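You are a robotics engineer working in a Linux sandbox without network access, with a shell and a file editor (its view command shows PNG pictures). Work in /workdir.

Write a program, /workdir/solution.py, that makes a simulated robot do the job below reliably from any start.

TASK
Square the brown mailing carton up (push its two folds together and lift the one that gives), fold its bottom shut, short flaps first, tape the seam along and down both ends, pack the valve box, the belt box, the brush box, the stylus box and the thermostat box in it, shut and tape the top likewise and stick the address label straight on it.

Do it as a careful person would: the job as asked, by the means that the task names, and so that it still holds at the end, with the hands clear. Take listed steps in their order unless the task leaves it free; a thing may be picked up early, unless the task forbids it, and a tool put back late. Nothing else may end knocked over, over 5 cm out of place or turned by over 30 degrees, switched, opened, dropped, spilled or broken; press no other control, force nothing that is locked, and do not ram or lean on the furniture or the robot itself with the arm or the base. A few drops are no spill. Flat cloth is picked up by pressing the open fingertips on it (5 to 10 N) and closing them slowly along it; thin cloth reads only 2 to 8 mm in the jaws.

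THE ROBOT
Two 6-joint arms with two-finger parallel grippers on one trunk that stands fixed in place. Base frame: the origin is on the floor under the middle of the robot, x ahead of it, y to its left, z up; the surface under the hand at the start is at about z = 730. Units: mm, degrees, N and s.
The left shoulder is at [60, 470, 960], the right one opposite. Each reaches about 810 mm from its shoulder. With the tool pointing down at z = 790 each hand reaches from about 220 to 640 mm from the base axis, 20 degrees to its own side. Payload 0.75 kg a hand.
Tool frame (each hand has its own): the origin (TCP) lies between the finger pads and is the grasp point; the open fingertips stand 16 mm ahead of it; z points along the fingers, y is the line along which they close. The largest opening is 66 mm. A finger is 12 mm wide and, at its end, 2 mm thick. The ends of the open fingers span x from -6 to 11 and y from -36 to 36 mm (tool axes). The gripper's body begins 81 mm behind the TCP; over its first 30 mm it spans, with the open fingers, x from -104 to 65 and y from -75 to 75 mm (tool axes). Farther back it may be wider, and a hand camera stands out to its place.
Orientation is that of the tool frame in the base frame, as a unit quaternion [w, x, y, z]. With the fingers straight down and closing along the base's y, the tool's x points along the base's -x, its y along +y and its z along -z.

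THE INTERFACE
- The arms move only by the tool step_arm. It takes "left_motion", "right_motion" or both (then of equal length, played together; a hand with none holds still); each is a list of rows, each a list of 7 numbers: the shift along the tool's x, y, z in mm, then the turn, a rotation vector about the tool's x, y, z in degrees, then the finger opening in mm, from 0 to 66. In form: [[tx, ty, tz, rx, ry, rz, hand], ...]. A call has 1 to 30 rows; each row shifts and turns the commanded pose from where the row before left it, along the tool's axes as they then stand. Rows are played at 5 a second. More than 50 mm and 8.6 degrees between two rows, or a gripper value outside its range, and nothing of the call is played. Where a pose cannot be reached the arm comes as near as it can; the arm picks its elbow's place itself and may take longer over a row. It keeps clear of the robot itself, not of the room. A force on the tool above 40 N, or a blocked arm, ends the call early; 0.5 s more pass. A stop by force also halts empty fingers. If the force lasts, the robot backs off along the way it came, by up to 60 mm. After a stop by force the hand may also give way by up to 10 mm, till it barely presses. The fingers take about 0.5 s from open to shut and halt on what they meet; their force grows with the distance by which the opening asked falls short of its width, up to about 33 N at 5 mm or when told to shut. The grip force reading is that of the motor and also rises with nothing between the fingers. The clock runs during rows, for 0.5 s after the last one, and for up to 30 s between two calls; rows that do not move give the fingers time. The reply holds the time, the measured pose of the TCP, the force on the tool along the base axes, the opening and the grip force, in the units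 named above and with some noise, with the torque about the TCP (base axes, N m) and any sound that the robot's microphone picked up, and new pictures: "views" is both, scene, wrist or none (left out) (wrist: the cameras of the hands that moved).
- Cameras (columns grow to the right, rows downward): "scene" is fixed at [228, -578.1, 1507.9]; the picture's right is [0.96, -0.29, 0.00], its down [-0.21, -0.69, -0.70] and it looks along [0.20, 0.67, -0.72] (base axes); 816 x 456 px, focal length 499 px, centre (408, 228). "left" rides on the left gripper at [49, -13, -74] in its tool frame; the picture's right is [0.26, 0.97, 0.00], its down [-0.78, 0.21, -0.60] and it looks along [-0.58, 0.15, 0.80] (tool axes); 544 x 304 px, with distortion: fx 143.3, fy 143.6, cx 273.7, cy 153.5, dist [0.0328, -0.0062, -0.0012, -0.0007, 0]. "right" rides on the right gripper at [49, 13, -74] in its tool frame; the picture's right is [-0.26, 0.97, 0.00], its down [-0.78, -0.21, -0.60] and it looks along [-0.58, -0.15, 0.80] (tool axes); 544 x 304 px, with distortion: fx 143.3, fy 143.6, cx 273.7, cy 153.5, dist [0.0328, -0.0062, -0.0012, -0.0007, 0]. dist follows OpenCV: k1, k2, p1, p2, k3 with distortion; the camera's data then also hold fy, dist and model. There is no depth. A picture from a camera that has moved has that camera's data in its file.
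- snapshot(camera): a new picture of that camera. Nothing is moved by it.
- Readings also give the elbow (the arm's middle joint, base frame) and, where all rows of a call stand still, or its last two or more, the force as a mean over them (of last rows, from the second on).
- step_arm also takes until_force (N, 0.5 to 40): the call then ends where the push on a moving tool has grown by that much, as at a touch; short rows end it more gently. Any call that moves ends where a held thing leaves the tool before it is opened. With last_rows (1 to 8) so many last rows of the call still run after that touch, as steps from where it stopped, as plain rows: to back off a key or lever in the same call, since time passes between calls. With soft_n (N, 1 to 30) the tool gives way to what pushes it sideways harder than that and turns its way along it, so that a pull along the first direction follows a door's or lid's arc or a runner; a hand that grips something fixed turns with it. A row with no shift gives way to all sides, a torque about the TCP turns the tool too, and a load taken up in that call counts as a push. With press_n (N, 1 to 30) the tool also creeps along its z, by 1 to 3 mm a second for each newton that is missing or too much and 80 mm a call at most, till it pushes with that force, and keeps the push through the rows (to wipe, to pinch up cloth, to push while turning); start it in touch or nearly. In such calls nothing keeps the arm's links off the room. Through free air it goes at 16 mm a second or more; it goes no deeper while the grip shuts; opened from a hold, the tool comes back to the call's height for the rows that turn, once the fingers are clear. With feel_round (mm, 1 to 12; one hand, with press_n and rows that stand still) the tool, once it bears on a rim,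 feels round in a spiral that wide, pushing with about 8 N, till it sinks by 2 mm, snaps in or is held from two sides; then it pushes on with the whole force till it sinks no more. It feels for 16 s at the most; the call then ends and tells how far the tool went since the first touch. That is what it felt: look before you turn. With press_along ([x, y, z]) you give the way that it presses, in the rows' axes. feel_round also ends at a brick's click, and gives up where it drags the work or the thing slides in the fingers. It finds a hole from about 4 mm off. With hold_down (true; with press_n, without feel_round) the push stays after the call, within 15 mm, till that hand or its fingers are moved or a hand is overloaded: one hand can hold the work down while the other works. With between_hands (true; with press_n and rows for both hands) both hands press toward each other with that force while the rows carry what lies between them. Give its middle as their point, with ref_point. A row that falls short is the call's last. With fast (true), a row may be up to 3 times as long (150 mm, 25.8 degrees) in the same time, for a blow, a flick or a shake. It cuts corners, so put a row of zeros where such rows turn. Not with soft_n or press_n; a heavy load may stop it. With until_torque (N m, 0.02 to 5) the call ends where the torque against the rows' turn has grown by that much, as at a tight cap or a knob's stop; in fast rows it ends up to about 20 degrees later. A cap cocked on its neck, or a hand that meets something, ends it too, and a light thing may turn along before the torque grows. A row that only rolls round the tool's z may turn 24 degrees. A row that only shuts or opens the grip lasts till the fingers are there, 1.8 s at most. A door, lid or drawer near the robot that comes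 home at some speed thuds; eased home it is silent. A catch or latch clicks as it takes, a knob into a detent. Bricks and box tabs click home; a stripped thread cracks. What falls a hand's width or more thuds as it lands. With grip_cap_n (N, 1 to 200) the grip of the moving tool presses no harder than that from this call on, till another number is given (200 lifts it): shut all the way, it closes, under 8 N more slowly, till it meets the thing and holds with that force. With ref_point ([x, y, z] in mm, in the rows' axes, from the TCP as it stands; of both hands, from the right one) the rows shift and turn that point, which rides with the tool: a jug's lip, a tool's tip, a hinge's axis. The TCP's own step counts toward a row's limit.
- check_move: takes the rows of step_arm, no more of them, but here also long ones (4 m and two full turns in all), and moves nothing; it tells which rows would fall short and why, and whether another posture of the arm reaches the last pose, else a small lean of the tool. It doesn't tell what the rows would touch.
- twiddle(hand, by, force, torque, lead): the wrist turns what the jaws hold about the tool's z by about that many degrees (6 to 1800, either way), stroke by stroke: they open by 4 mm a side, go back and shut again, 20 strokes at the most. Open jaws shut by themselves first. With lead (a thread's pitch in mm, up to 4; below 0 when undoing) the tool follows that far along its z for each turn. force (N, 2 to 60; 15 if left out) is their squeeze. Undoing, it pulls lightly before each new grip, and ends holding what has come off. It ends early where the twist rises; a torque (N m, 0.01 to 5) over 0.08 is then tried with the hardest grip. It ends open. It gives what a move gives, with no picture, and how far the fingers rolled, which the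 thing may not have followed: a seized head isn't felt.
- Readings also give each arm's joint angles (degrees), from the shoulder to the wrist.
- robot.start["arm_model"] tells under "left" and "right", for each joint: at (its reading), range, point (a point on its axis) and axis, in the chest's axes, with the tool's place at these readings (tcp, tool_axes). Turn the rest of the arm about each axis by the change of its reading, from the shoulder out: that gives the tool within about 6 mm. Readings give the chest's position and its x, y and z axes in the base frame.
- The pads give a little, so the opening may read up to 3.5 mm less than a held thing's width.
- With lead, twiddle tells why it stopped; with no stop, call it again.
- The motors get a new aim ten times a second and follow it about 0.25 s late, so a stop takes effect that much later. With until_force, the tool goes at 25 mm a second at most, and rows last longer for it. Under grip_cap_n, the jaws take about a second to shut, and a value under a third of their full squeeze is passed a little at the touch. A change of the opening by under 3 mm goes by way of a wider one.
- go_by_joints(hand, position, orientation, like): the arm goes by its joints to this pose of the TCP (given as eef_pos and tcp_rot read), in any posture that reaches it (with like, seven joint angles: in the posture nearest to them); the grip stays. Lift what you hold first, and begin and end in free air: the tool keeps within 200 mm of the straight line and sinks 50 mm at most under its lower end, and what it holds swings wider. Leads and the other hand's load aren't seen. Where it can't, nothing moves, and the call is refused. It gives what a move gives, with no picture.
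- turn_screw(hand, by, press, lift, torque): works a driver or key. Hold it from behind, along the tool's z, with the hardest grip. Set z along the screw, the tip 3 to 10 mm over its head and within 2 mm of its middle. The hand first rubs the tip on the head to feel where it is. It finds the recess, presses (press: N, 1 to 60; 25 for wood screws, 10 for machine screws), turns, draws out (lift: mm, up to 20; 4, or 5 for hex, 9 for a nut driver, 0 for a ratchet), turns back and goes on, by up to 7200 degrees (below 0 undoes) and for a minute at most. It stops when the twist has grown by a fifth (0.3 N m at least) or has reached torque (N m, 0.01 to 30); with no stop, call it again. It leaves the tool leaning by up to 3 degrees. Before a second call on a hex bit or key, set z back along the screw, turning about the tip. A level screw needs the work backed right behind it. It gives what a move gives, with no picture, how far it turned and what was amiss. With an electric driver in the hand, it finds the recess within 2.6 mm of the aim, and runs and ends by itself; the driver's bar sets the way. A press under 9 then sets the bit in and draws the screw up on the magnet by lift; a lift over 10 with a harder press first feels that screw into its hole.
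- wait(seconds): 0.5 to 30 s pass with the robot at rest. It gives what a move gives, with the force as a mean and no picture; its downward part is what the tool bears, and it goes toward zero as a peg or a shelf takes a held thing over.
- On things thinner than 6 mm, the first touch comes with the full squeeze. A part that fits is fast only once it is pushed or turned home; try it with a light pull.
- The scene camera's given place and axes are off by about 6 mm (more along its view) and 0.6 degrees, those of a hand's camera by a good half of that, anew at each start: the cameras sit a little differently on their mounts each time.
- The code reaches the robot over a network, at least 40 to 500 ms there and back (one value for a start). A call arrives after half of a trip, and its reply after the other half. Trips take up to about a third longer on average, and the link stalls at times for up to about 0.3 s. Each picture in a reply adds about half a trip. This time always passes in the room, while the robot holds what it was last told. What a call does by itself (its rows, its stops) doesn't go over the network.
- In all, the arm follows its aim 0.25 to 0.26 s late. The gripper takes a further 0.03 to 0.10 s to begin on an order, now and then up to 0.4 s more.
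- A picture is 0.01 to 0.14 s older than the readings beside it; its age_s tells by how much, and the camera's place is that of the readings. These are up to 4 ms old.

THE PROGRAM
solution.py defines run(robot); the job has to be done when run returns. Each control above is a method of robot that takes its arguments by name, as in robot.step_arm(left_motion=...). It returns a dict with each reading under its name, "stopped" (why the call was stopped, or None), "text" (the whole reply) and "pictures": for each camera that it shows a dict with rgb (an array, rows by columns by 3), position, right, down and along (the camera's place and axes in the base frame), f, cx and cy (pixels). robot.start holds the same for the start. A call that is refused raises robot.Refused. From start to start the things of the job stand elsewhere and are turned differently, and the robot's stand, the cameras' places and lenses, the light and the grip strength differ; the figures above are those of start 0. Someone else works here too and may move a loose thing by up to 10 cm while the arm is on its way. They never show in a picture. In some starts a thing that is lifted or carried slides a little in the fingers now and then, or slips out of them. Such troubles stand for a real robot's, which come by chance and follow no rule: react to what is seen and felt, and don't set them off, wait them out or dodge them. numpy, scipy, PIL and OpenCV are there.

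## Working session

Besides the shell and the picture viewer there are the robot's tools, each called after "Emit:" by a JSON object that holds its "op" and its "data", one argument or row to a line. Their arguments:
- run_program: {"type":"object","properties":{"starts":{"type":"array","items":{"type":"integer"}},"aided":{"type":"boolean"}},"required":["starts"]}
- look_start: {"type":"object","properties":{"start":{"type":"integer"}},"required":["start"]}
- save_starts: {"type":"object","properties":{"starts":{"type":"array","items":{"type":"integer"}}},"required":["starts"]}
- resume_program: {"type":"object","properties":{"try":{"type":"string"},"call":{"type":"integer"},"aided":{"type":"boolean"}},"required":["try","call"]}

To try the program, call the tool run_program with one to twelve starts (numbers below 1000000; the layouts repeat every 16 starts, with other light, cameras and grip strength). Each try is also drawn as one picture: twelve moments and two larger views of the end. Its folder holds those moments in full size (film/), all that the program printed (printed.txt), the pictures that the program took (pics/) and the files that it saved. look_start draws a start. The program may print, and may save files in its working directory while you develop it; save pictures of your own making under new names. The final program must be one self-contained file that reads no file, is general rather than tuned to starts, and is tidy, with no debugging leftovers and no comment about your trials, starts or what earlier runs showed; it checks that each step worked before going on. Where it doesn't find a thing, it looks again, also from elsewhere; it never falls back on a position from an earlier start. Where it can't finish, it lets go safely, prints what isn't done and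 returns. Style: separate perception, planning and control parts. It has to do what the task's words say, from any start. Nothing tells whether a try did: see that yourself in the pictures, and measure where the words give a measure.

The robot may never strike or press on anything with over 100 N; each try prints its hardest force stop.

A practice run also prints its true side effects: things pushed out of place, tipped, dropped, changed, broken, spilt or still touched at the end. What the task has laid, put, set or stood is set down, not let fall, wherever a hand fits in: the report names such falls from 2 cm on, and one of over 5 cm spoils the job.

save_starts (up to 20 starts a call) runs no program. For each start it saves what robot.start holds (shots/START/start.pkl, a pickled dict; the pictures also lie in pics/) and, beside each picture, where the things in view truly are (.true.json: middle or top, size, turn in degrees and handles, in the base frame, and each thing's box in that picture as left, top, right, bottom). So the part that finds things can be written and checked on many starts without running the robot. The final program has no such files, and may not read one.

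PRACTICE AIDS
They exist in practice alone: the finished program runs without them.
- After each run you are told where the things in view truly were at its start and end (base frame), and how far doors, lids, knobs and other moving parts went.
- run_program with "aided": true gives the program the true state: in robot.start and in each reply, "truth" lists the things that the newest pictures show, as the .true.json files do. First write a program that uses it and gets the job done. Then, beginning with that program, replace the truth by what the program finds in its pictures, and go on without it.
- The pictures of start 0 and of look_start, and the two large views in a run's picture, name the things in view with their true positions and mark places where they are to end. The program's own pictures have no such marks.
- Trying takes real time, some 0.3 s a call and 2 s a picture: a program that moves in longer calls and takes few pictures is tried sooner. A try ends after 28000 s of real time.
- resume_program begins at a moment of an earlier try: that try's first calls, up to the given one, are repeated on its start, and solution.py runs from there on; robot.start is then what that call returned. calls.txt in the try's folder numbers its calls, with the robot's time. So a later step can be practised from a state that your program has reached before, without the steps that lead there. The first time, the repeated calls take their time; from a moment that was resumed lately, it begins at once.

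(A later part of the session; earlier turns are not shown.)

```bash
cd /workdir; sed -n 1,420p src/d2_moves.py
```

```text
# ======================================================================================
# Planning, part 2: the steps of the job, as way points in the frames of the things
# ======================================================================================

HANDS = {'left': -1, 'right': 1}        # the end of the carton at which each hand works
PARK = {'left': vec(-20, -25, 95, 0, 80, 0), 'right': vec(-15, -25, 95, 0, 80, 0)}

# Where each box goes in the carton (u, v), how far along it the fingers hold it, and the pitch that fits the hand in.
SLOTS = {'valve': (-50, 36, 20, 96), 'belt': (54, 32, 18, 98), 'brush': (-60, -36, 16, 101),
         'stylus': (64, -36, 12, 105), 'thermostat': (5, -36, 0, 79)}

TIP_EDGE = vec(-6, 0, 16)
GUN_SLANT = 18      # fingers that cross the handle aslant bear on more of its length, and so hold more torque
GUN_TO_TOOL = pointing(0, 90 + GUN_SLANT, 180)
GUN_GRIP, GUN_ROLLER, GUN_RIM, GUN_MASS = vec(-48, -17.5, 24), vec(141, -48, 29), vec(141, -48, 0), vec(25, 0, 29)
GUN_READY = vec(0, -15, 113, 0, -8 - GUN_SLANT, 0)
GUN_BULK = np.vstack([drum(38, 11, 52, (4, 54))[::3], block((-157, 153), (-60, -6), (4, 54))])
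LABEL_SPOT = (4, -41, 1.5)                              # on the near top flap, beside the seam
HANGING_LABEL = block((-20, 0, 20), [-20], (70, 85))    # points of the pinched label's lower half, in the tool's frame


def on_gun(point):
    """A point of the held tape gun, in the tool's frame."""
    return (point - GUN_GRIP) @ GUN_TO_TOOL


def pinch_height(size):
    return size[2] - min(size[2] - 9, 18)


def ease(hand, way):
    """How far, in degrees, the arm stays from its stops and from being straight at this way point."""
    return max((min(q[4], q[2] - 35, (JOINT_HIGH - q).min(), (q - JOINT_LOW).min()) for q in postures(hand, way.tcp, way.R)), default=-99)


class Moves:
    """The hands' motions for each step, given where the things are."""

    def __init__(self, body, room):
        self.body, self.room = body, room
        self.gun_path = None        # while the gun is held: the way by which it was lifted
        self.box_from = None        # while a box is held: the grasp in which it was found
        self.label_held = False

    def travel(self, grip=None, **goals):
        for leg in self.room.route({hand: arm.q for hand, arm in self.body.arms.items()}, goals):
            self.body.swing(grip, **leg)

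    def carrying(self, hand, mass=0.0, centre=np.zeros(3), points=np.zeros((0, 3))):
        self.body.arms[hand].load, self.room.carried[hand] = (mass, centre), points

    def approach(self, grip=None, wrist_up=(), **ways):
        """Swings to way points in free air; the hands named in `wrist_up` bend their wrists the other way."""
        goals = {}
        for hand, way in ways.items():
            found = [q for q in postures(hand, way.tcp, way.R) if (q[4] < 0) == (hand in wrist_up)]
            if not found:
                raise Trouble(f'the {hand} hand cannot reach {way.p.round()}')
            goals[hand] = self.body.arms[hand].within_stops(found[0])
        self.travel(grip, **goals)

    def park(self, *hands):
        self.travel(**{hand: PARK[hand] for hand in hands or HANDS})

    def withdraw(self):
        """After a mishap: both hands go back along their fingers and up, and start afresh from there."""
        for hand in HANDS:
            for back, up in (12, 8), (0, 50), (0, 50), (0, 50), (0, 50), (0, 50):
                now = self.body.aim(hand)
                if (now.tcp + np.vstack([FINGERTIP, self.room.carried[hand]]) @ now.R.T)[:, 2].min() < TABLE_Z + 290:
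                    try:
                        self.body.move(**{hand: now.moved(up * Z - back * now.R[:, 2])}, speed=20)
                    except Trouble:
                        continue
            self.body.anchor(hand)

    def let_go(self):
        """After a mishap: frees the hands, and puts back what they still hold."""
        body = self.body
        self.withdraw()
        try:
            if self.gun_path and body.width('right') > 15:
                self.park('left')
                self.put_gun_back()
            if self.box_from and body.width('left') > 15:
                self.approach(left=self.box_from.moved(160 * Z))
                body.move(left=[self.box_from.moved(30 * Z), self.box_from, self.box_from.moved(grip=66)], speed=12, still=2)
                body.move(left=self.box_from.moved(160 * Z))
        except Trouble:
            self.withdraw()
        self.gun_path = self.box_from = None
        self.carrying('left')
        self.carrying('right')

    def both(self, make, *specs, hands=HANDS, **options):
        self.body.move(**{hand: [make(HANDS[hand], *spec) for spec in specs] for hand in hands}, **options)

    def enter(self, make, *spec, hands=HANDS, wrist_up=()):
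        self.approach(make(1, *spec).grip, wrist_up, **{hand: make(HANDS[hand], *spec) for hand in hands})

    def gaze(self, aside=0, distance=260, pitch=58, **targets):
        """Points the hand cameras, fingers shut, at these points: from the shoulders' side, or from `aside` of it."""
        ways = {}
        for hand, target in targets.items():
            yaw = bearing(target - shoulder(hand)) - SIDE[hand] * aside
            options = (Way(target - distance * R[:, 2], R) for R in (pointing(yaw, pitch + more) for more in (0, -10, 10, -20, 20, 30)))
            ways[hand] = max(options, key=lambda way: min(ease(hand, way), 12))
        self.approach(0, **ways)
        self.body.wait(0.5)

    # ---- the flat carton; its frame is in its middle and its folds lie 190 mm to either side ----

    def slide_flat(self, flat, goal, last_look):
        """Presses on the flat carton with both hands and draws it over the table."""
        def finger(end, place, z, push=0.0, drag=NO_FORCE):
            way = place.way((100 * end - 30, 0, z + rise[end]), pointing(90 + 90 * end, 66), 0)
            return way.moved(push=drag - push * Z)

        via, rise = self.room.detour(flat, goal), {-1: 0.0, 1: 0.0}
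        self.enter(finger, flat, 150)
        self.both(finger, (flat, 35))
        self.body.settle('left', 'right', within=3)
        last_look()
        self.both(finger, (flat, 14), (flat, 11, 4.5), speed=8)
        self.mark('press')
        rise = {end: np.clip(self.body.lag(hand)[2], -4, 8) - 2 for hand, end in HANDS.items()}
        for start, end in (flat, via), (via, goal):
            drag = 3.5 * (end.origin - start.origin) / max(start.gap(end), 15)
            self.both(finger, (start, 11, 4.5, drag), (end, 11, 4.5, drag), (end, 11, 4.5, drag), speed=10, turn=3)
        self.mark('slid')
        self.both(finger, (goal, 11, 4.5), (goal, 16), speed=10)
        self.both(finger, (goal, 150))

    def square_up(self, flat, opened, last_look):
        """The left hand backs the left fold, the right one pushes and lifts the right fold, from the angle to which it has `opened`.
        It takes it well past upright, since the creases spring back."""
        def backstop(u, z, pitch, push=NO_FORCE):
            return flat.way((u, 0, z), pointing(0, pitch), 60, push, TIP_EDGE)

        def pusher(u, z, pitch, push=NO_FORCE):
            return flat.way((u, 0, z + rise), pointing(180, pitch), 60, push, TIP_EDGE)

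        def backing(angle, force):
            pitch = np.interp(angle, (25, 90), (75, 45))
            return backstop(-194, 12 * cos_sin(pitch)[0], pitch, vec(0.36 * force, 0, -5))

        def raising(angle, push=NO_FORCE):
            c, s = cos_sin(angle)
            return pusher(18 + 162 * c, 4 + 160 * s, np.interp(angle, (20, 70), (65, 55)), push)

        def bending(angle, pitch, down=0.0):
            """The flat ends of the fingers bear on the upper fold, and hold it by friction."""
            c, s = cos_sin(angle)
            return pusher(18 + 162 * c, 4 + 163.5 * s, pitch, -down * Z)

        body, rise = self.body, 0.0
        if opened:
            self.approach(60, left=backing(opened, 0).moved(190 * Z), right=raising(opened - 15).moved(110 * Z))
            body.move(left=backing(opened, 0), right=raising(opened - 15), speed=12)
        else:
            self.approach(60, left=backstop(-200, 170, 75), right=pusher(210, 170, 65))
            body.move(left=backstop(-200, 22, 75), right=pusher(210, 22, 65))
            body.settle('left', 'right')
            last_look()
            body.move(left=backstop(-193, 3, 75, -5 * Z), right=pusher(210, 7, 65, -4 * Z), speed=5)
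            rise = np.clip(flat.local(body.where('right', TIP_EDGE).p)[2] - 6, -4, 7)      # the table's height, as felt
            self.mark(f'felt {rise:.1f}')
            body.move(right=[pusher(210, 8.5, 65), pusher(198, 8, 65)], speed=5)
            rise -= body.lag('right')[2]
            body.move(right=pusher(181, 8, 65), speed=5)
            fold = np.clip(flat.local(body.where('right', TIP_EDGE).p)[0], 178, 194) - 2
            self.mark('touch')
            body.move(left=[backing(0, f) for f in (10, 16, 16, 20)], speed=4,
                      right=[pusher(fold, z, 65, vec(-f, 0, -down)) for z, f, down in ((8, 10, 1), (8, 16, 0.5), (16, 16, 0), (22, 20, 0))])
            self.mark('lift')
            if body.lag('right') @ flat.R[:, 0] < -22:
                raise Trouble('the fingers have slipped off the fold')
        arc = [(angle, f) for angle, f in ((12, 20), (25, 14), (40, 8), (60, 4), (80, 2), (92, 2)) if angle > opened]
        body.move(left=[backing(*step) for step in arc], right=[raising(angle, -f * X) for angle, f in arc], speed=8, turn=4)
        body.move(right=[bending(95, 55), bending(96, 58, 3.5), bending(97, 75, 6)], turn=4)
        self.mark('up')
        body.move(left=[backstop(-225, 40, 50), backstop(-290, 230, 50)])
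        body.move(right=[bending(101, 75, 7), bending(113, 75, 7)], speed=8)
        self.mark('over')
        if body.lag('right')[2] < -7:
            raise Trouble('the fingers have slipped off the upper fold')
        body.move(right=[bending(126, 72, 5.5), bending(140, 68, 4)], speed=8)
        body.wait(6)
        self.mark('bent')
        body.move(right=[bending(125, 64), raising(105), raising(85), raising(65)], speed=10)
        body.move(right=pusher(160, 260, 58), speed=20)

    # ---- carrying the carton between both hands ----

    @staticmethod
    def clasp(spot, spins):
        """Way points of both hands' open fingertips on a spot of the end walls."""
        def make(end, centre, yaw, roll, tilts, gap, squeeze):
            G, R = rz(yaw) @ rx(roll), pointing(90 + 90 * end, 0, spins[end > 0]) @ ry(tilts[end > 0])
            return Way(centre + G @ (spot + end * (113.5 + gap) * X), G @ R, 60, squeeze * (0.06 * Z - end * G[:, 0]), FINGERTIP)
        return make

    def stand_on_head(self, tube, goal):
        """Lifts the lying tube by its end walls and stands it on its top flaps."""
        hands = self.clasp(vec(0, -12, 10), (45, -45))
        start, end = tube.origin + 83.5 * Z, goal.origin + 131.5 * Z
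        middle = vec(*(start + end)[:2] / 2, 905)
        tilts, squeeze = (25, 25), 8
        self.enter(hands, start + 130 * Z, tube.yaw, 0, tilts, 45, 0, wrist_up=HANDS)
        self.both(hands, (start, tube.yaw, 0, tilts, 25, 0))
        self.body.settle('left', 'right', within=3)
        self.both(hands, (start, tube.yaw, 0, tilts, 0, 0), (start, tube.yaw, 0, tilts, 0, squeeze), speed=6)
        self.mark('clasp')
        self.both(hands, (start + 50 * Z, tube.yaw, 0, tilts, 0, squeeze), (middle, (tube.yaw + goal.yaw) / 2, -45, tilts, 0, squeeze),
                  (end + 30 * Z, goal.yaw, -90, tilts, 0, squeeze), speed=15, turn=5)
        self.mark('rolled')
        self.both(hands, (end - 2 * Z, goal.yaw, -90, tilts, 0, squeeze), speed=5)
        self.both(hands, (end - 2 * Z, goal.yaw, -90, tilts, 0, 0), (end, goal.yaw, -90, tilts, 25, 0), speed=8)
        self.both(hands, (end + 130 * Z, goal.yaw, -90, tilts, 35, 0))

    def turn_over(self, carton, goal):
        """Lifts the carton off its top flaps and sets it down on its taped bottom."""
        hands = self.clasp(vec(0, 0, -10), (0, 180))
        start, end = carton.origin + 131.5 * Z, goal.origin + 52.5 * Z
        middle = vec(*(start + end)[:2] / 2, 950)
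        low, level, steep, squeeze = (15, -35), (0, 0), (-48, 42), 12
        self.enter(hands, start + 80 * Z, carton.yaw, 0, (5, -30), 30, 0, wrist_up=['left'])
        self.both(hands, (start, carton.yaw, 0, low, 22, 0))
        self.body.settle('left', 'right', within=3)
        self.both(hands, (start, carton.yaw, 0, low, 0, 0), (start, carton.yaw, 0, low, 0, squeeze), speed=6)
        self.both(hands, (start + 30 * Z, carton.yaw, 0, (10, -30), 0, squeeze),
                  *((middle, goal.yaw, roll, level, 0, squeeze) for roll in (0, 90, 180)),
                  (end + 25 * Z, goal.yaw, 180, steep, 0, squeeze), speed=15, turn=5)
        self.both(hands, (end - 2 * Z, goal.yaw, 180, steep, 0, squeeze), speed=5)
        self.both(hands, (end - 2 * Z, goal.yaw, 180, steep, 0, 0), (end, goal.yaw, 180, steep, 30, 0), speed=8)
        self.both(hands, (end + 150 * Z, goal.yaw, 180, steep, 45, 0))

    def carry(self, carton, goal, loaded):
        """Moves the standing carton by its end walls: the empty one just clear of the table, the loaded one sliding."""
        hands = self.clasp(np.zeros(3), (0, 0))
        height, lift, pitches, squeeze = (66, 0, (32, 54), 10) if loaded else (140, 12, (22, 48), 11)
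        start, end = carton.origin + height * Z, goal.origin + height * Z
        self.enter(hands, start + 110 * Z, carton.yaw, 0, (10, 45), 35, 0, wrist_up=['left'])
        self.both(hands, (start, carton.yaw, 0, pitches, 22, 0))
        self.body.settle('left', 'right', within=3)
        self.both(hands, (start, carton.yaw, 0, pitches, 0, 0), (start, carton.yaw, 0, pitches, 0, squeeze), speed=6)
        self.both(hands, (start + lift * Z, carton.yaw, 0, pitches, 0, squeeze), (end + lift * Z, goal.yaw, 0, pitches, 0, squeeze),
                  speed=10, turn=3)
        self.both(hands, (end - 2 * Z, goal.yaw, 0, pitches, 0, squeeze), (end - 2 * Z, goal.yaw, 0, pitches, 0, 0), speed=5)
        self.both(hands, (end, goal.yaw, 0, pitches, 15, 0), speed=8)
        self.both(hands, (end + 90 * Z, goal.yaw, 0, (10, 45), 25, 0))

    # ---- flaps; `rim` has its origin in the middle of the opening, level with the long flaps' hinges ----

    def flare_long_flaps(self, rim, angle, folded):
        """Bends both long flaps outward, which makes room for the hands between them."""
        def finger(end, v, z, push=NO_FORCE):
            u = np.interp(v, (20, 55), (22 * end, -12 - 20 * end))
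            return rim.way((u, -end * v, z), pointing(90 + 90 * end, 56, 90 + 90 * end), 0, push)

        def on_flap(end, angle, push):
            c, s = cos_sin(angle)
            return finger(end, 81.5 + 60 * s - 4 * c, 60 * c + 4 * s, push * vec(0, -end * c, -s))

        if folded:
            self.enter(finger, 0, 110)
            self.body.settle('left', 'right')
            self.both(finger, (0, 25), (25, 28), (55, 48), speed=8)
        else:
            self.enter(finger, 60, 105)
            self.both(finger, (60, 60), speed=20)
        self.both(on_flap, (0, 0), (25, 2), (50, 2.5), ((50 + angle) / 2, 2.7), (angle, 2.7), speed=10)
        self.body.wait(3)
        self.mark('flared')
        self.both(on_flap, (0.7 * angle, 0), (0.4 * angle, 0), speed=15)
        self.both(finger, (100, 110))

    def fold_short_flaps(self, rim, loaded):
        """Folds both short flaps far beyond level and holds them there, so that they spring back to about level.
        In the loaded carton the tall boxes stop the left one early."""
        def finger(end, u, z, pitch, push=NO_FORCE):
            return rim.way((end * u, 0, z), rx(12 * (end > 0)) @ pointing(90 + 90 * end, pitch, 90 + 90 * end), 8, push)

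        def on_flap(end, angle, push):
            angle = min(angle, {-1: 130 if loaded else 145, 1: 154 if loaded else 158}[end])
            c, s = cos_sin(angle)
            return finger(end, 111.5 - 50 * s + 5 * c, -3.5 + 50 * c + 5 * s, np.interp(angle, (0, 90, 150), (60, 68, 86 if end > 0 else 78)),
                          -push * vec(end * c, 0, s))

        self.enter(finger, 145, 110, 60)
        self.both(finger, (135, 50, 60), speed=20)
        self.body.settle('left', 'right', within=3)
        self.both(on_flap, (0, 0), (30, 2.5), (60, 4), (90, 4.5), (115, 5), (140, 6), (160, 6.5), speed=9)
        self.body.wait(9)
        self.mark('short')
        self.both(on_flap, (90, 0), (55, 0), speed=15)
        self.both(finger, (110, 115, 60))

    def fold_long_flaps(self, rim, loaded):
        """Lifts the flared long flaps and creases them shut; they spring about half way back.
        The hands take turns, and the one that waits holds the carton and the short flaps down."""
        def finger(end, v, z, push=NO_FORCE, lean=0.0):
            R = rx(lean) @ pointing(max(170, 95 - rim.yaw), 50, 180) if end > 0 else pointing(0, 55)
            return rim.way((-10 + 20 * loaded if end > 0 else -28, -end * v, z), R, 0, push)

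        def on_flap(end, angle, push):
            c, s = cos_sin(angle)
            radius = np.interp(angle, (-45, 0, 45, 90), (54, 60, 64, 56))
            v, z = (87 - 81 * s, 81 * c - 81 + radius) if angle < 0 else (81.5 - radius * s + 5 * c, radius * c + 5 * s)
            return finger(end, v, z, push * vec(0, end * c, -s), np.interp(angle, (0, 60), (0, 15)))

        def across(z, down=0.0, back=0.0):
            return rim.way((-72, 26, z), pointing(0, 25), 0, vec(0, -back, -down))

        def fold(hand, **holding):
            self.enter(finger, 175, 90, hands=[hand])
            self.both(finger, (175, 13), hands=[hand], speed=20)
            self.body.move(**{hand: [on_flap(HANDS[hand], *step) for step in arc]}, **holding, speed=11)
            self.mark('long')
            if np.linalg.norm(self.body.lag(hand)) > 30 or self.body.lag(hand)[2] < -9:
                raise Trouble('a long flap does not go down')

        arc = (-65, 0), (-45, 0), (-20, 1.5), (0, 2.5), (30, 3), (60, 3.5), (90, 4), (97, 10)
        self.approach(0, left=across(115))
        self.body.move(left=[across(35), across(-6, 4), across(-8, 15)], speed=10)
        self.mark('across')
        fold('right', left=[across(-8, 15, push * cos_sin(angle)[0]) for angle, push in arc])
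        self.body.move(left=[across(30), across(115)])
        fold('left')
        self.body.wait(8)
        self.both(on_flap, (70, 0), (30, 0), speed=15)
        self.both(finger, (90, 100))

    def hold_shut(self, rim):
        """The left hand presses both long flaps down, a finger on either side of the seam."""
        def astride(z, push=0.0):
            return rim.way((-50, 0, z), pointing(-15, 60), 66, -push * Z)

        self.approach(66, left=astride(100))
        self.body.settle('left')
        self.body.move(left=[astride(60), astride(8, 5), astride(6, 12)], speed=10)

    # ---- the boxes ----

    def check_grip(self, hand, width):
        if not -4.5 < self.body.width(hand) - width < 2.5:
            raise Trouble('it does not lie right in the fingers')

    def pick(self, name, box, size, last_look):
        """Takes a box across its width. `size` is the box's as it lies."""
        body, (along, pitch) = self.body, SLOTS[name][2:]

        def grasp(place, height=None):
            return place.way((along, 0, height or pinch_height(size)), pointing(0, pitch))

        def merit(place):
            above = grasp(place, 180)
            return min(ease('left', grasp(place)), ease('left', above), self.room.gap(above.tcp + GRIPPER @ above.R.T))

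        box = max((box.shifted(0, 0, 0, turn=turn) for turn in range(0, 360, 90 if size[0] == size[1] else 180)), key=merit)
        self.approach(min(size[1] + 24, 66), left=grasp(box, 180))
        body.move(left=grasp(box, 62))
        body.settle('left')
        box = last_look(box)
        body.move(left=[grasp(box, size[2] + 8), grasp(box)], speed=12)
        body.move(left=grasp(box).moved(grip=0), still=2)
        self.box_from = grasp(box)
        self.carrying('left', 0.1, points=block((-75, 75), (-30, 30), [45]))
        self.check_grip('left', size[1])
        body.move(left=grasp(box, 180))

    def stow(self, name, size, carton):
        """Sets the held box down in its slot."""
        body, (u, v, along, pitch) = self.body, SLOTS[name]
        slot, turn = carton.shifted(u, v, 11), rx(8 * np.sign(v)) @ rz(180 * (u > 20))

        def over(height):
            return slot.way(turn @ vec(along, 0, pinch_height(size)) + height * Z, turn @ pointing(0, pitch))

        self.approach(left=over(195))
        body.move(left=over(150))
        body.settle('left')
        body.move(left=over(30), speed=20)
        self.mark(name)
        self.check_grip('left', size[1])
        body.move(left=over(0), speed=8)
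        self.box_from = None
        self.carrying('left')
        body.move(left=over(0).moved(grip=min(size[1] + 10, 66)), still=2)
        body.move(left=over(190), speed=25)

    # ---- the tape gun ----

    @staticmethod
    def tipping(gun, q):
        """Steps that raise the gun's handle while its roller rests on the table, which spares the grip its weight,
        and steps that then lift the gun."""
        steps, start = [], q
        for share, lift in [(k / 18, 0) for k in range(1, 19)] + [(1, z) for z in (4, 9, 16, 25, 45, 70, 100, 135)]:
            q = vec(*q[:3], start[3] + (90 - start[3]) * share, start[4] + (88 + GUN_SLANT - start[4]) * share, start[5])
            for _ in range(8):
                points, axes, tcp, R = chain('right', q)
                rim = tcp + R @ on_gun(GUN_RIM)
                miss = gun.point(*GUN_RIM) - 25 * share * X + (lift + 12 * np.hypot(*(R @ GUN_TO_TOOL[2])[:2])) * Z - rim
                q[:3] += np.degrees(np.linalg.solve(np.cross(axes[:3], rim - points[:3]).T, miss))
            steps.append((q, Way(*forward('right', q))))
        return steps[:18], steps[17:]

    @staticmethod
    def gun_swing(aloft):
        """The postures by way of which the lifted gun goes to work. They keep it on edge, so that it does not pivot in the jaws."""
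        rolling = [between(vec(0, -15, 108, 90, -18, aloft[5]), GUN_READY, share) for share in (0, 0.3, 0.55, 1)]
        for q in rolling:
            q[2] -= np.degrees(np.arcsin(forward('right', q)[1][2] @ GUN_TO_TOOL[2]))
        return [aloft, vec(aloft[0], -15, 108, 90, 70 + GUN_SLANT, aloft[5]), *rolling]

    def gun_grasp(self, gun):
        """The grasp on the handle, and the gun's place once held: turned a little where the wrist's roll would run out."""
        for twist in sorted(range(-15, 16), key=abs):
            held = gun.shifted(*GUN_GRIP, turn=twist).shifted(*-GUN_GRIP)
```

```bash
cd /workdir; sed -n 420,600p src/d2_moves.py; cat src/e_job.py
```

```text
            held = gun.shifted(*GUN_GRIP, turn=twist).shifted(*-GUN_GRIP)
            grasp = held.way(GUN_GRIP, GUN_TO_TOOL, at=np.zeros(3))
            q = inverse('right', grasp.tcp, grasp.R)
            if q is not None and q[4] > 0 and abs(q[5] - self.body.arms['right'].offset[5]) < 172:
                return grasp, held
        raise Trouble('the tape gun is out of reach')

    def take_gun(self, gun, last_look):
        body, arm = self.body, self.body.arms['right']
        grasp, _ = self.gun_grasp(gun)
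        self.approach(45, right=grasp.moved(130 * Z))
        body.move(right=grasp.moved(60 * Z))
        body.settle('right')
        grasp, held = self.gun_grasp(last_look())
        body.move(right=[grasp.moved(38 * Z), grasp], speed=12)
        body.move(right=grasp.moved(grip=0), still=2)
        if not 19 < body.width('right') < 24:
            body.move(right=grasp.moved(grip=45), still=2)
            raise Trouble('the handle does not lie right in the fingers')
        tip, lift = self.tipping(held, arm.q)
        self.gun_path = tip, lift = [(arm.q, grasp)] + tip, lift
        self.carrying('right', 0.3)
        body.play({'right': tip[1:]})
        self.carrying('right', 0.45, on_gun(GUN_MASS), on_gun(GUN_BULK))
        body.play({'right': lift})
        for q in self.gun_swing(arm.q)[1:]:
            body.swing(right=q)
            self.mark('gun')

    def put_gun_back(self):
        body, (tip, lift) = self.body, self.gun_path
        for q in self.gun_swing(lift[-1][0])[::-1]:
            body.swing(right=q)
            self.mark('gun')
        body.play({'right': lift[::-1]})
        self.carrying('right', 0.3)
        body.play({'right': tip[::-1]})
        self.gun_path = None
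        self.carrying('right')
        body.move(right=body.aim('right').moved(grip=45), still=2)
        body.move(right=body.aim('right').moved(110 * Z), speed=20)

    def tape(self, rim):
        """One strip up the right wall, along the seam and down the left wall, while the left hand holds the carton."""
        body, trim, nose = self.body, np.zeros(3), on_gun(GUN_ROLLER)

        def offside(u):
            """Makes up for the gun's giving sideways in the fingers."""
            return np.interp(u, (-94, 56, 94, 126), (4, 1, -7, -5))

        def roller(u, z, lean, along=0.0, down=0.0):
            c, s = cos_sin(lean)
            bank = np.interp(z, (-48, -10), (12, 0)) * np.interp(lean, (30, 52), (0, 1))      # keeps the hand off the robot's stand
            R = rx(-bank) @ np.array([[s, c, 0], [0, 0, -1], [-c, s, 0]])
            return rim.way(trim + (u, offside(u), z + 1.5), R @ GUN_TO_TOOL, push=vec(along, 0, -down), at=nose)

        def roll(*specs, speed=5, until=lambda u, z: True, nudge=(0, 0), tries=6):
            for _ in range(tries):
                body.move(right=[roller(*spec) for spec in specs], speed=speed, turn=4)
                u, v, z = rim.local(body.where('right', nose).p)
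                self.mark(f'{specs[-1]} {u:.0f} {v:.0f} {z - 1.5:.0f} {trim} {body.width("right")} {body.reply.get("heard")} {body.force("right")} {body.twist("right"):.2f} {body.reply["right_gripper_force"]}')
                trim[1] = np.clip(trim[1] + 0.6 * (offside(specs[-1][0]) - v), -25, 25)
                if body.width('right') > 28.5:
                    raise Trouble('the tape gun is caught')
                if until(u, z - 1.5):
                    return z - 1.5
                trim[[0, 2]] += nudge
                specs = specs[-1:]
            raise Trouble('the tape gun does not get round the corner')

        def unloaded():
            """A load on the roller twists the handle, which shows in the wrist's torque and in the jaws' opening."""
            return body.width('right') < free + 0.7 or body.twist('right') < 0.22

        def pressing(twist):
            return lambda u, z: body.twist('right') > twist or body.width('right') > free + 3.3 * twist

        def aside(z, push=0.0):
            return rim.way((-35, 58, z), pointing(-56, 42), 0, -push * Z)

        ready = roller(180, 50, -14)
        body.swing(right=inverse('right', ready.tcp, ready.R, body.arms['right'].q))
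        body.move(right=roller(152, -20, -14))
        body.move(right=roller(146, -46, -14), speed=10)
        body.settle('right', within=3)
        free = body.width('right')
        roll((126, -46, -14, -8.5), until=pressing(0.8), nudge=(-7, 0))
        roll((126, -22, -14, -9), speed=6)
        roll((126, -3, -14, -9), until=lambda u, z: z > -10, nudge=(0, 6))
        trim[0] = 0
        roll((126, -2, -14, -1.5), (126, 22, -12, -1.5), until=lambda u, z: z > 14, nudge=(0, 6), speed=7)
        roll((100, 20, -2, -1.5), until=lambda u, z: u < 104 and unloaded(), nudge=(-5, 3))
        trim[[0, 2]] = 0
        roll((96, 12, 3, -1.5, 9), (60, 12, 4, -1.5, 9), speed=7, until=lambda u, z: z > 0, tries=1)
        roll((26, 12, 2, -1.5, 9), speed=8)
        body.move(left=[body.aim('left').moved(25 * Z), aside(30)], speed=15)
        body.move(left=aside(2, 14), speed=8)
        roll((-30, 12, 6, -1, 10), speed=8)
        height = roll((-64, 12, 14, 0, 10), speed=6)
        nose = on_gun(GUN_ROLLER + np.clip(height - 16, -8, 10) * X)      # how far the gun stands out of the hand, as felt
        roll((-94, 12, 35, 0, 7), speed=6)
        roll((-110, 12, 44, 0, 4), (-124, 5, 52, 0, 2.5), (-129, -10, 57, 0, 2.5), speed=4,
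             until=lambda u, z: u < -118 and z < 0 and unloaded(), nudge=(-8, -2))
        trim[0] = 0
        roll((-128, -7, 58, 8, 3), speed=4, until=pressing(0.55), nudge=(7, 0))
        roll((-128, -28, 58, 9.5, 5), speed=6)
        roll((-127, -48, 56, 10.5, 5), speed=6, until=lambda u, z: z < -38, nudge=(0, -7))
        trim[:] = 0
        body.move(right=roller(-127, -54, 36, 6.4, 4.8), speed=3, turn=4)
        body.move(right=[roller(-150, -52, 25), roller(-160, 30, 20), roller(-100, 70, 0)], speed=15)
        body.move(left=[aside(30), aside(110)])

    # ---- the label ----

    def take_label(self, label, last_look):
        """Pinches the end that overhangs the feeder and peels the label off. Its first axis points away from that end."""
        def tab(x, z, grip=None):
            return label.way((x - 57, 0, z), pointing(0, 20, 90), grip)

        self.approach(30, right=tab(-30, 90))
        self.body.move(right=tab(-15, 2), speed=20)
        self.body.settle('right')
        last_look()
        self.body.move(right=[tab(14, 2), tab(14, 2, 0)], speed=8, still=2)
        self.body.move(right=[tab(19, 25), tab(29, 55)], speed=4)
        self.body.move(right=tab(20, 130), speed=12)
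        self.mark('peeled')
        self.label_held = True

    def lay_label(self, spot, last_look):
        """Lands the label's free end and rolls it down, so that its middle comes to `spot`."""
        body = self.body

        def pinch(u, z, grip=None):
            return spot.way((u, 0, z), pointing(180, 28, 90), grip)

        def finger(z, push=0.0):
            return spot.way((-20, 0, z), pointing(0, 50), 0, -push * Z)

        self.carrying('right', points=block((-40, 40), (-100, 100), (20, 110)))
        self.approach(right=pinch(19, 130))
        spot = last_look(body.where('right').tcp + HANGING_LABEL @ body.where('right').R.T)
        body.move(right=pinch(19, 78), speed=12)
        body.settle('right')
        self.mark('a')
        body.move(right=pinch(19, 60), speed=3)
        self.label_held = False
        self.mark('b')
        body.move(right=[pinch(-57 + np.sqrt(98 ** 2 - z ** 2), z) for z in (50, 40, 30, 20, 10, 6)], speed=4)
        self.mark('c')
        self.approach(0, left=finger(60))
        body.move(left=[finger(15), finger(4, 8)], speed=8)
        self.mark('d')
        body.move(right=[pinch(41, 7, 6), pinch(41, 7, 6)], still=2)
        body.move(right=[pinch(72, 10), pinch(95, 40)], speed=4)
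        self.carrying('right')
        self.mark('e')
        body.move(left=finger(50), right=pinch(110, 80))

    def rub_label(self, label):
        """Both hands stroke the label from its middle outward, lane by lane; their pulls on the carton cancel."""
        def finger(end, u, v, z, push=0.0):
            return label.way((end * u, v, z), pointing(90 + 90 * end, 47), 0, -push * Z)

        self.enter(finger, 60, 0, 70)
        self.both(finger, (26, 0, 20))
        self.body.settle('left', 'right')
        for v in 0, -26, 26:
            self.both(finger, (26, v, 12), (26, v, 2, 5.5), (50, v, 2, 5.5), (50, v, 12), speed=8)
        self.both(finger, (70, 0, 80))

    def mark(self, name):
        pass

    def begin(self, at, name):
        pass
# ======================================================================================
# The job: each step looks, acts and checks; one that fails is begun again from a new look
# ======================================================================================

# Joint angles (left, right) from which the hand cameras see the whole table, spread so that they show the joints' offsets.
SURVEY = [((-12, 11, 129, 89, -40, -38), (53, -3, 123, 52, 31, 21)), ((-11, 15, 105, -28, 72, -33), (61, 16, 99, -17, 64, -82)),
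          ((-69, 8, 108, 20, 47, -105), (40, 38, 59, 9, 109, 12)), ((-65, 2, 128, 62, 40, 90), (45, -1, 111, -11, 95, 73)),
          ((-58, 18, 99, 16, 106, 66), (19, 2, 135, -84, -27, 46)), ((-40, 29, 77, -17, 68, 136), (3, 12, 107, 20, 68, 58)),
          ((-25, 0, 100, 0, 80, 0), (5, 0, 100, 0, 80, 0))]
VIEWPOINTS = [(0, 320, 57), (20, 280, 68), (-15, 360, 50)]      # aside, distance, pitch
END_ON = [(35, 270, 45), (25, 300, 52), (40, 240, 45)]
RAISED = dict(left=0, right=0, near=0, far=0)


class Undone(Trouble):
    """The work of an earlier step has to be done again."""

    def __init__(self, why, step):
        super().__init__(why)
        self.step = step


class Job:
    def __init__(self, robot):
        self.body = Body(robot)
        self.eyes = Eyes(self.body)
        self.room = Room({})
        self.moves = Moves(self.body, self.room)
        self.carton, self.form, self.views = None, {}, []
        self.doubts = []        # the places and forms that the carton may have, if a move on it has not been checked
        self.packed = set()
        self.failures = 0       # of the step in hand

    # ---- looking ----

    def survey(self):
        body, views = self.body, []
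        for hand in SIDE:
            body.anchor(hand)
        for shift in np.zeros(6), vec(-5, -6, 0, 0, 8, 15):
            for left, right in SURVEY:
                body.swing(0, left=left + shift, right=right + shift)
                body.wait(0.5)
                views += self.eyes.shoot('left', 'right')
            body.swing(**PARK)
            views += self.eyes.shoot('scene')
            things = self.eyes.calibrate(views)
            if things:
                break
        else:
            raise Trouble('not all things of the job are to be seen')
        for hand in SIDE:
            body.arms[hand].offset = self.eyes.rigs[hand][:6].copy()
            body.anchor(hand)
        self.room.things, self.doubts = things, [(things[FLAT], {})]

    def expect(self, place, form):
        self.carton, self.form = place, form
        shape = carton_shape(form)
        self.room.carton = (place, shape.low, shape.high)

    def intend(self, place=None, **angles):
        """Notes where the next move is to take the carton, and which of its angles it is to change."""
        self.doubts = [(place or self.carton, {**self.form, **angles})] + [(self.carton, self.form)] * (place is not None)

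    def see_carton(self, good=lambda form: True, viewpoints=VIEWPOINTS, hands=tuple(HANDS)):
        """Finds the carton, from ever new viewpoints till it is seen to be `good`, and tells whether it is."""
        options, found = self.doubts or [(self.carton, self.form)], False
        self.expect(*options[0])
        for k, viewpoint in enumerate(viewpoints):
            height = self.room.carton[2][2]
            self.moves.gaze(*viewpoint, **{hand: self.carton.point(60 * HANDS[hand], 0, 0.6 * height) for hand in hands})
            self.views = self.eyes.shoot(*hands)
            seen = self.eyes.likeliest(self.views, options, 60 + 50 * k, 20 + 12 * k)
            if seen:
                (place, angles), form = seen
                self.expect(place, {**form, 'skew': angles['skew']} if angles.get('skew', 90) < 70 else {})
                self.doubts, found = [], True
                if good(angles):
                    return True
        if not found:
            raise Trouble('the carton is not to be seen as it should be')
        return False

    def see(self, hand, shape, reach=120, turn=45):
        """Finds a thing anew with one hand's camera."""
        guess = self.room.things[shape]
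        for viewpoint in VIEWPOINTS:
            self.moves.gaze(*viewpoint, **{hand: guess.origin})
            place = self.eyes.find(self.eyes.shoot(hand), shape, guess, reach, turn)
            if place:
                self.room.things[shape] = place
                return place
        raise Trouble('it is not to be seen')

    def last_look(self, shape, place, *cameras):
        """Just before a first touch: the thing's place as seen from close by, if it still is about where it was."""
        seen = self.eyes.confirm(self.eyes.shoot(*cameras), shape, place)
        if seen is None:
            raise Trouble('it has been moved')
        return seen

    @property
    def rim(self):
        return self.carton.shifted(0, 0, self.form['rim'])

    @property
    def upright(self):
        return self.form.get('rim') == FOOT_RIM

    # ---- the steps ----

    def clear_flat(self):
        """Draws the flat carton to where both hands have room at its folds."""
        spot = self.room.choose(SQUARING)
        for slack in 11, 11, 14, 18:
            if self.room.shortfall(SQUARING, self.carton, spot) < slack:
                return
            self.intend(spot)
            self.moves.slide_flat(self.carton, spot, lambda: self.last_look(FLAT, self.carton, *HANDS))
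            self.see_carton()
        raise Trouble('the flat carton does not come to a free place')

    def square(self):
        if not self.form:
            self.clear_flat()
        skew = self.form.get('skew', 90)
        if skew > 12:
            flat = self.carton.shifted(78 - 80 * cos_sin(skew)[1], 0, 0) if self.form else self.carton
            self.intend(flat.shifted(-110, 0, 0), skew=0)
            self.doubts.append((flat.shifted(-50, 0, 0), dict(skew=40)))
            self.moves.square_up(flat, 90 - skew, lambda: self.last_look(FLAT, flat, *HANDS))
            if not self.see_carton(lambda form: form.get('skew', 90) <= 12):
                raise Trouble('the carton has not stayed square')

    def stand(self):
        if 'rim' not in self.form:
            if self.form.get('skew', 90) > 15:
                raise Undone('the carton has fallen flat', self.square)
            goal = self.room.choose(PACKING)
            self.intend(goal, rim=HEAD_RIM, skew=0, **RAISED)
            self.moves.stand_on_head(self.carton, goal)
            if not self.see_carton(lambda form: 'rim' in form):
                raise Trouble('the carton does not stand')

    def bring(self, station):
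        """Moves the standing carton to where the next work can be done. A tube with no flap folded is limp and is spared that."""
        goal, limp = self.room.choose(station), not self.upright and self.form['left'] == 0
        for slack in 10, 15, 25:
            if self.room.shortfall(station, self.carton, goal) < slack + 15 * limp:
                return
            self.intend(goal, skew=0)
            self.moves.carry(self.carton, goal, self.upright)
            self.see_carton()
        raise Trouble('the carton does not come to its place')

    def flare(self):
        self.bring(PACKING)
        folded = self.form['near'] > 0
        angle = 95 if self.upright or folded else 62
        self.intend(near=-0.55 * angle, far=-0.55 * angle)
        self.moves.flare_long_flaps(self.rim, angle, folded)
        if not self.see_carton(lambda form: max(form['near'], form['far']) < 0):
            raise Trouble('a flap has not stayed open')

    def fold_short(self):
        self.bring(PACKING)
        self.intend(left=90, right=90)
        self.moves.fold_short_flaps(self.rim, self.upright)
        self.see_carton()

    def fold_long(self):
        self.bring(PACKING)
        self.intend(near=51, far=51)
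        try:
            self.moves.fold_long_flaps(self.rim, self.upright)
        except Trouble as trouble:
            raise Undone(trouble, self.flare if self.failures % 2 else self.fold_long)
        self.see_carton()

    def tape(self):
        self.bring(TAPING)
        self.intend()
        self.moves.hold_shut(self.rim)
        self.moves.mark('held')
        self.check_shut()
        gun = self.see('right', GUN)
        self.moves.take_gun(gun, lambda: self.last_look(GUN, gun, 'right'))
        self.moves.tape(self.rim)
        self.moves.park('left')
        self.moves.put_gun_back()
        self.intend(near=90, far=90)
        if not self.see_carton(lambda form: self.eyes.taped(self.views, self.rim) > 0.7, END_ON):
            self.form.update(near=51, far=51)
            raise Trouble('the tape does not cover the seam and its ends')

    def check_shut(self):
        """With the left hand on the long flaps: both have to lie flat. One that stands up has shoved the carton aside."""
        for viewpoint in VIEWPOINTS:
            self.moves.gaze(*viewpoint, right=self.rim.point(60, 0, -40))
            seen = self.eyes.carton(self.eyes.shoot('right'), {**self.form, 'near': 90, 'far': 90}, self.carton, 20, 10)
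            if seen and min(seen[1]['near'], seen[1]['far']) > 45 and seen[0].gap(self.carton) < 18:
                return self.expect(self.carton.toward(seen[0], 0.7), self.form)
        raise Undone('a long flap does not lie flat', self.fold_long)

    def turn_over(self):
        if not self.upright:
            goal = self.room.choose(PACKING)
            self.intend(goal, rim=FOOT_RIM, skew=0, **RAISED)
            self.moves.turn_over(self.carton, goal)
            if not self.see_carton(lambda form: form['rim'] == FOOT_RIM):
                raise Trouble('the carton is still upside down')

    def pack(self, name):
        if name in self.packed:
            return
        shape, size = BOX_SHAPES[name], BOXES[name]
        self.bring(PACKING)
        box = self.see('left', shape)
        self.moves.pick(name, box, size, lambda place: self.last_look(shape, place, 'left'))
        self.moves.stow(name, size, self.carton)
        del self.room.things[shape]
        self.packed.add(name)

    def label(self):
        def spot(hanging):
            self.see_carton(hands=['left'])
            self.moves.label_held = self.eyes.shows(self.views, LABEL.paint, hanging)
            if not self.moves.label_held:
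                raise Trouble('the label is not in the fingers')
            return self.rim.shifted(*LABEL_SPOT)

        if not self.moves.label_held:
            if self.failures and self.see_label():
                return
            self.bring(PACKING)
            label = self.see('right', LABEL)
            self.moves.take_label(label, lambda: self.last_look(LABEL, label, 'right'))
        self.moves.lay_label(self.rim.shifted(*LABEL_SPOT), spot)

    def see_label(self):
        """The label's place on the carton, or None."""
        def find():
            return self.eyes.find(self.views, LABEL, self.rim.shifted(*LABEL_SPOT), 60, 40)

        return find() if self.see_carton(lambda form: find()) else None

    def rub(self):
        label = self.see_label()
        if label is None:
            raise Undone('the label is not on the carton', self.label)
        self.moves.rub_label(label)
        label = self.see_label()
        if label is None or abs(wrap(label.yaw - self.carton.yaw, 180)) > 6:
            raise Trouble('the label does not lie straight')

    def steps(self):
        def shutting(side):
            return [(f'fold the short {side} flaps', self.fold_short), (f'fold the long {side} flaps', self.fold_long),
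                    (f'tape the {side}', self.tape)]

        return [('find the things', self.survey), ('square the carton up', self.square), ('stand it on its top flaps', self.stand),
                ('spread the long bottom flaps', self.flare), *shutting('bottom'),
                ('turn the carton over', self.turn_over), ('spread the long top flaps', self.flare),
                *((f'pack the {name} box', partial(self.pack, name)) for name in BOXES),
                ('see the packed carton', self.see_carton), *shutting('top'), ('stick the label on', self.label),
                ('rub the label down', self.rub), ('clear the hands', self.moves.park)]

    # ---- running the steps ----

    def run(self, at=0):
        """Goes through the steps, and gives the names of those that are left undone."""
        steps = self.steps()
        tries = [0] * len(steps)
        while at < len(steps):
            (name, step), self.failures = steps[at], tries[at]
            self.moves.begin(at, name)
            try:
                if self.doubts:
                    self.see_carton()
                step()
                at += 1
            except (Trouble, self.body.robot.Refused) as trouble:
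                print(f'Trouble with "{name}": {trouble}')
                self.moves.let_go()
                tries[at] += 1
                if tries[at] == 4:
                    break
                if isinstance(trouble, Undone):
                    at = max(k for k in range(at + 1) if steps[k][1] == trouble.step)
        return [name for name, _ in steps[at:]]


def run(robot):
    undone = Job(robot).run()
    print('Not done: ' + ', '.join(undone) if undone else 'The carton is packed, taped and labelled.')
```

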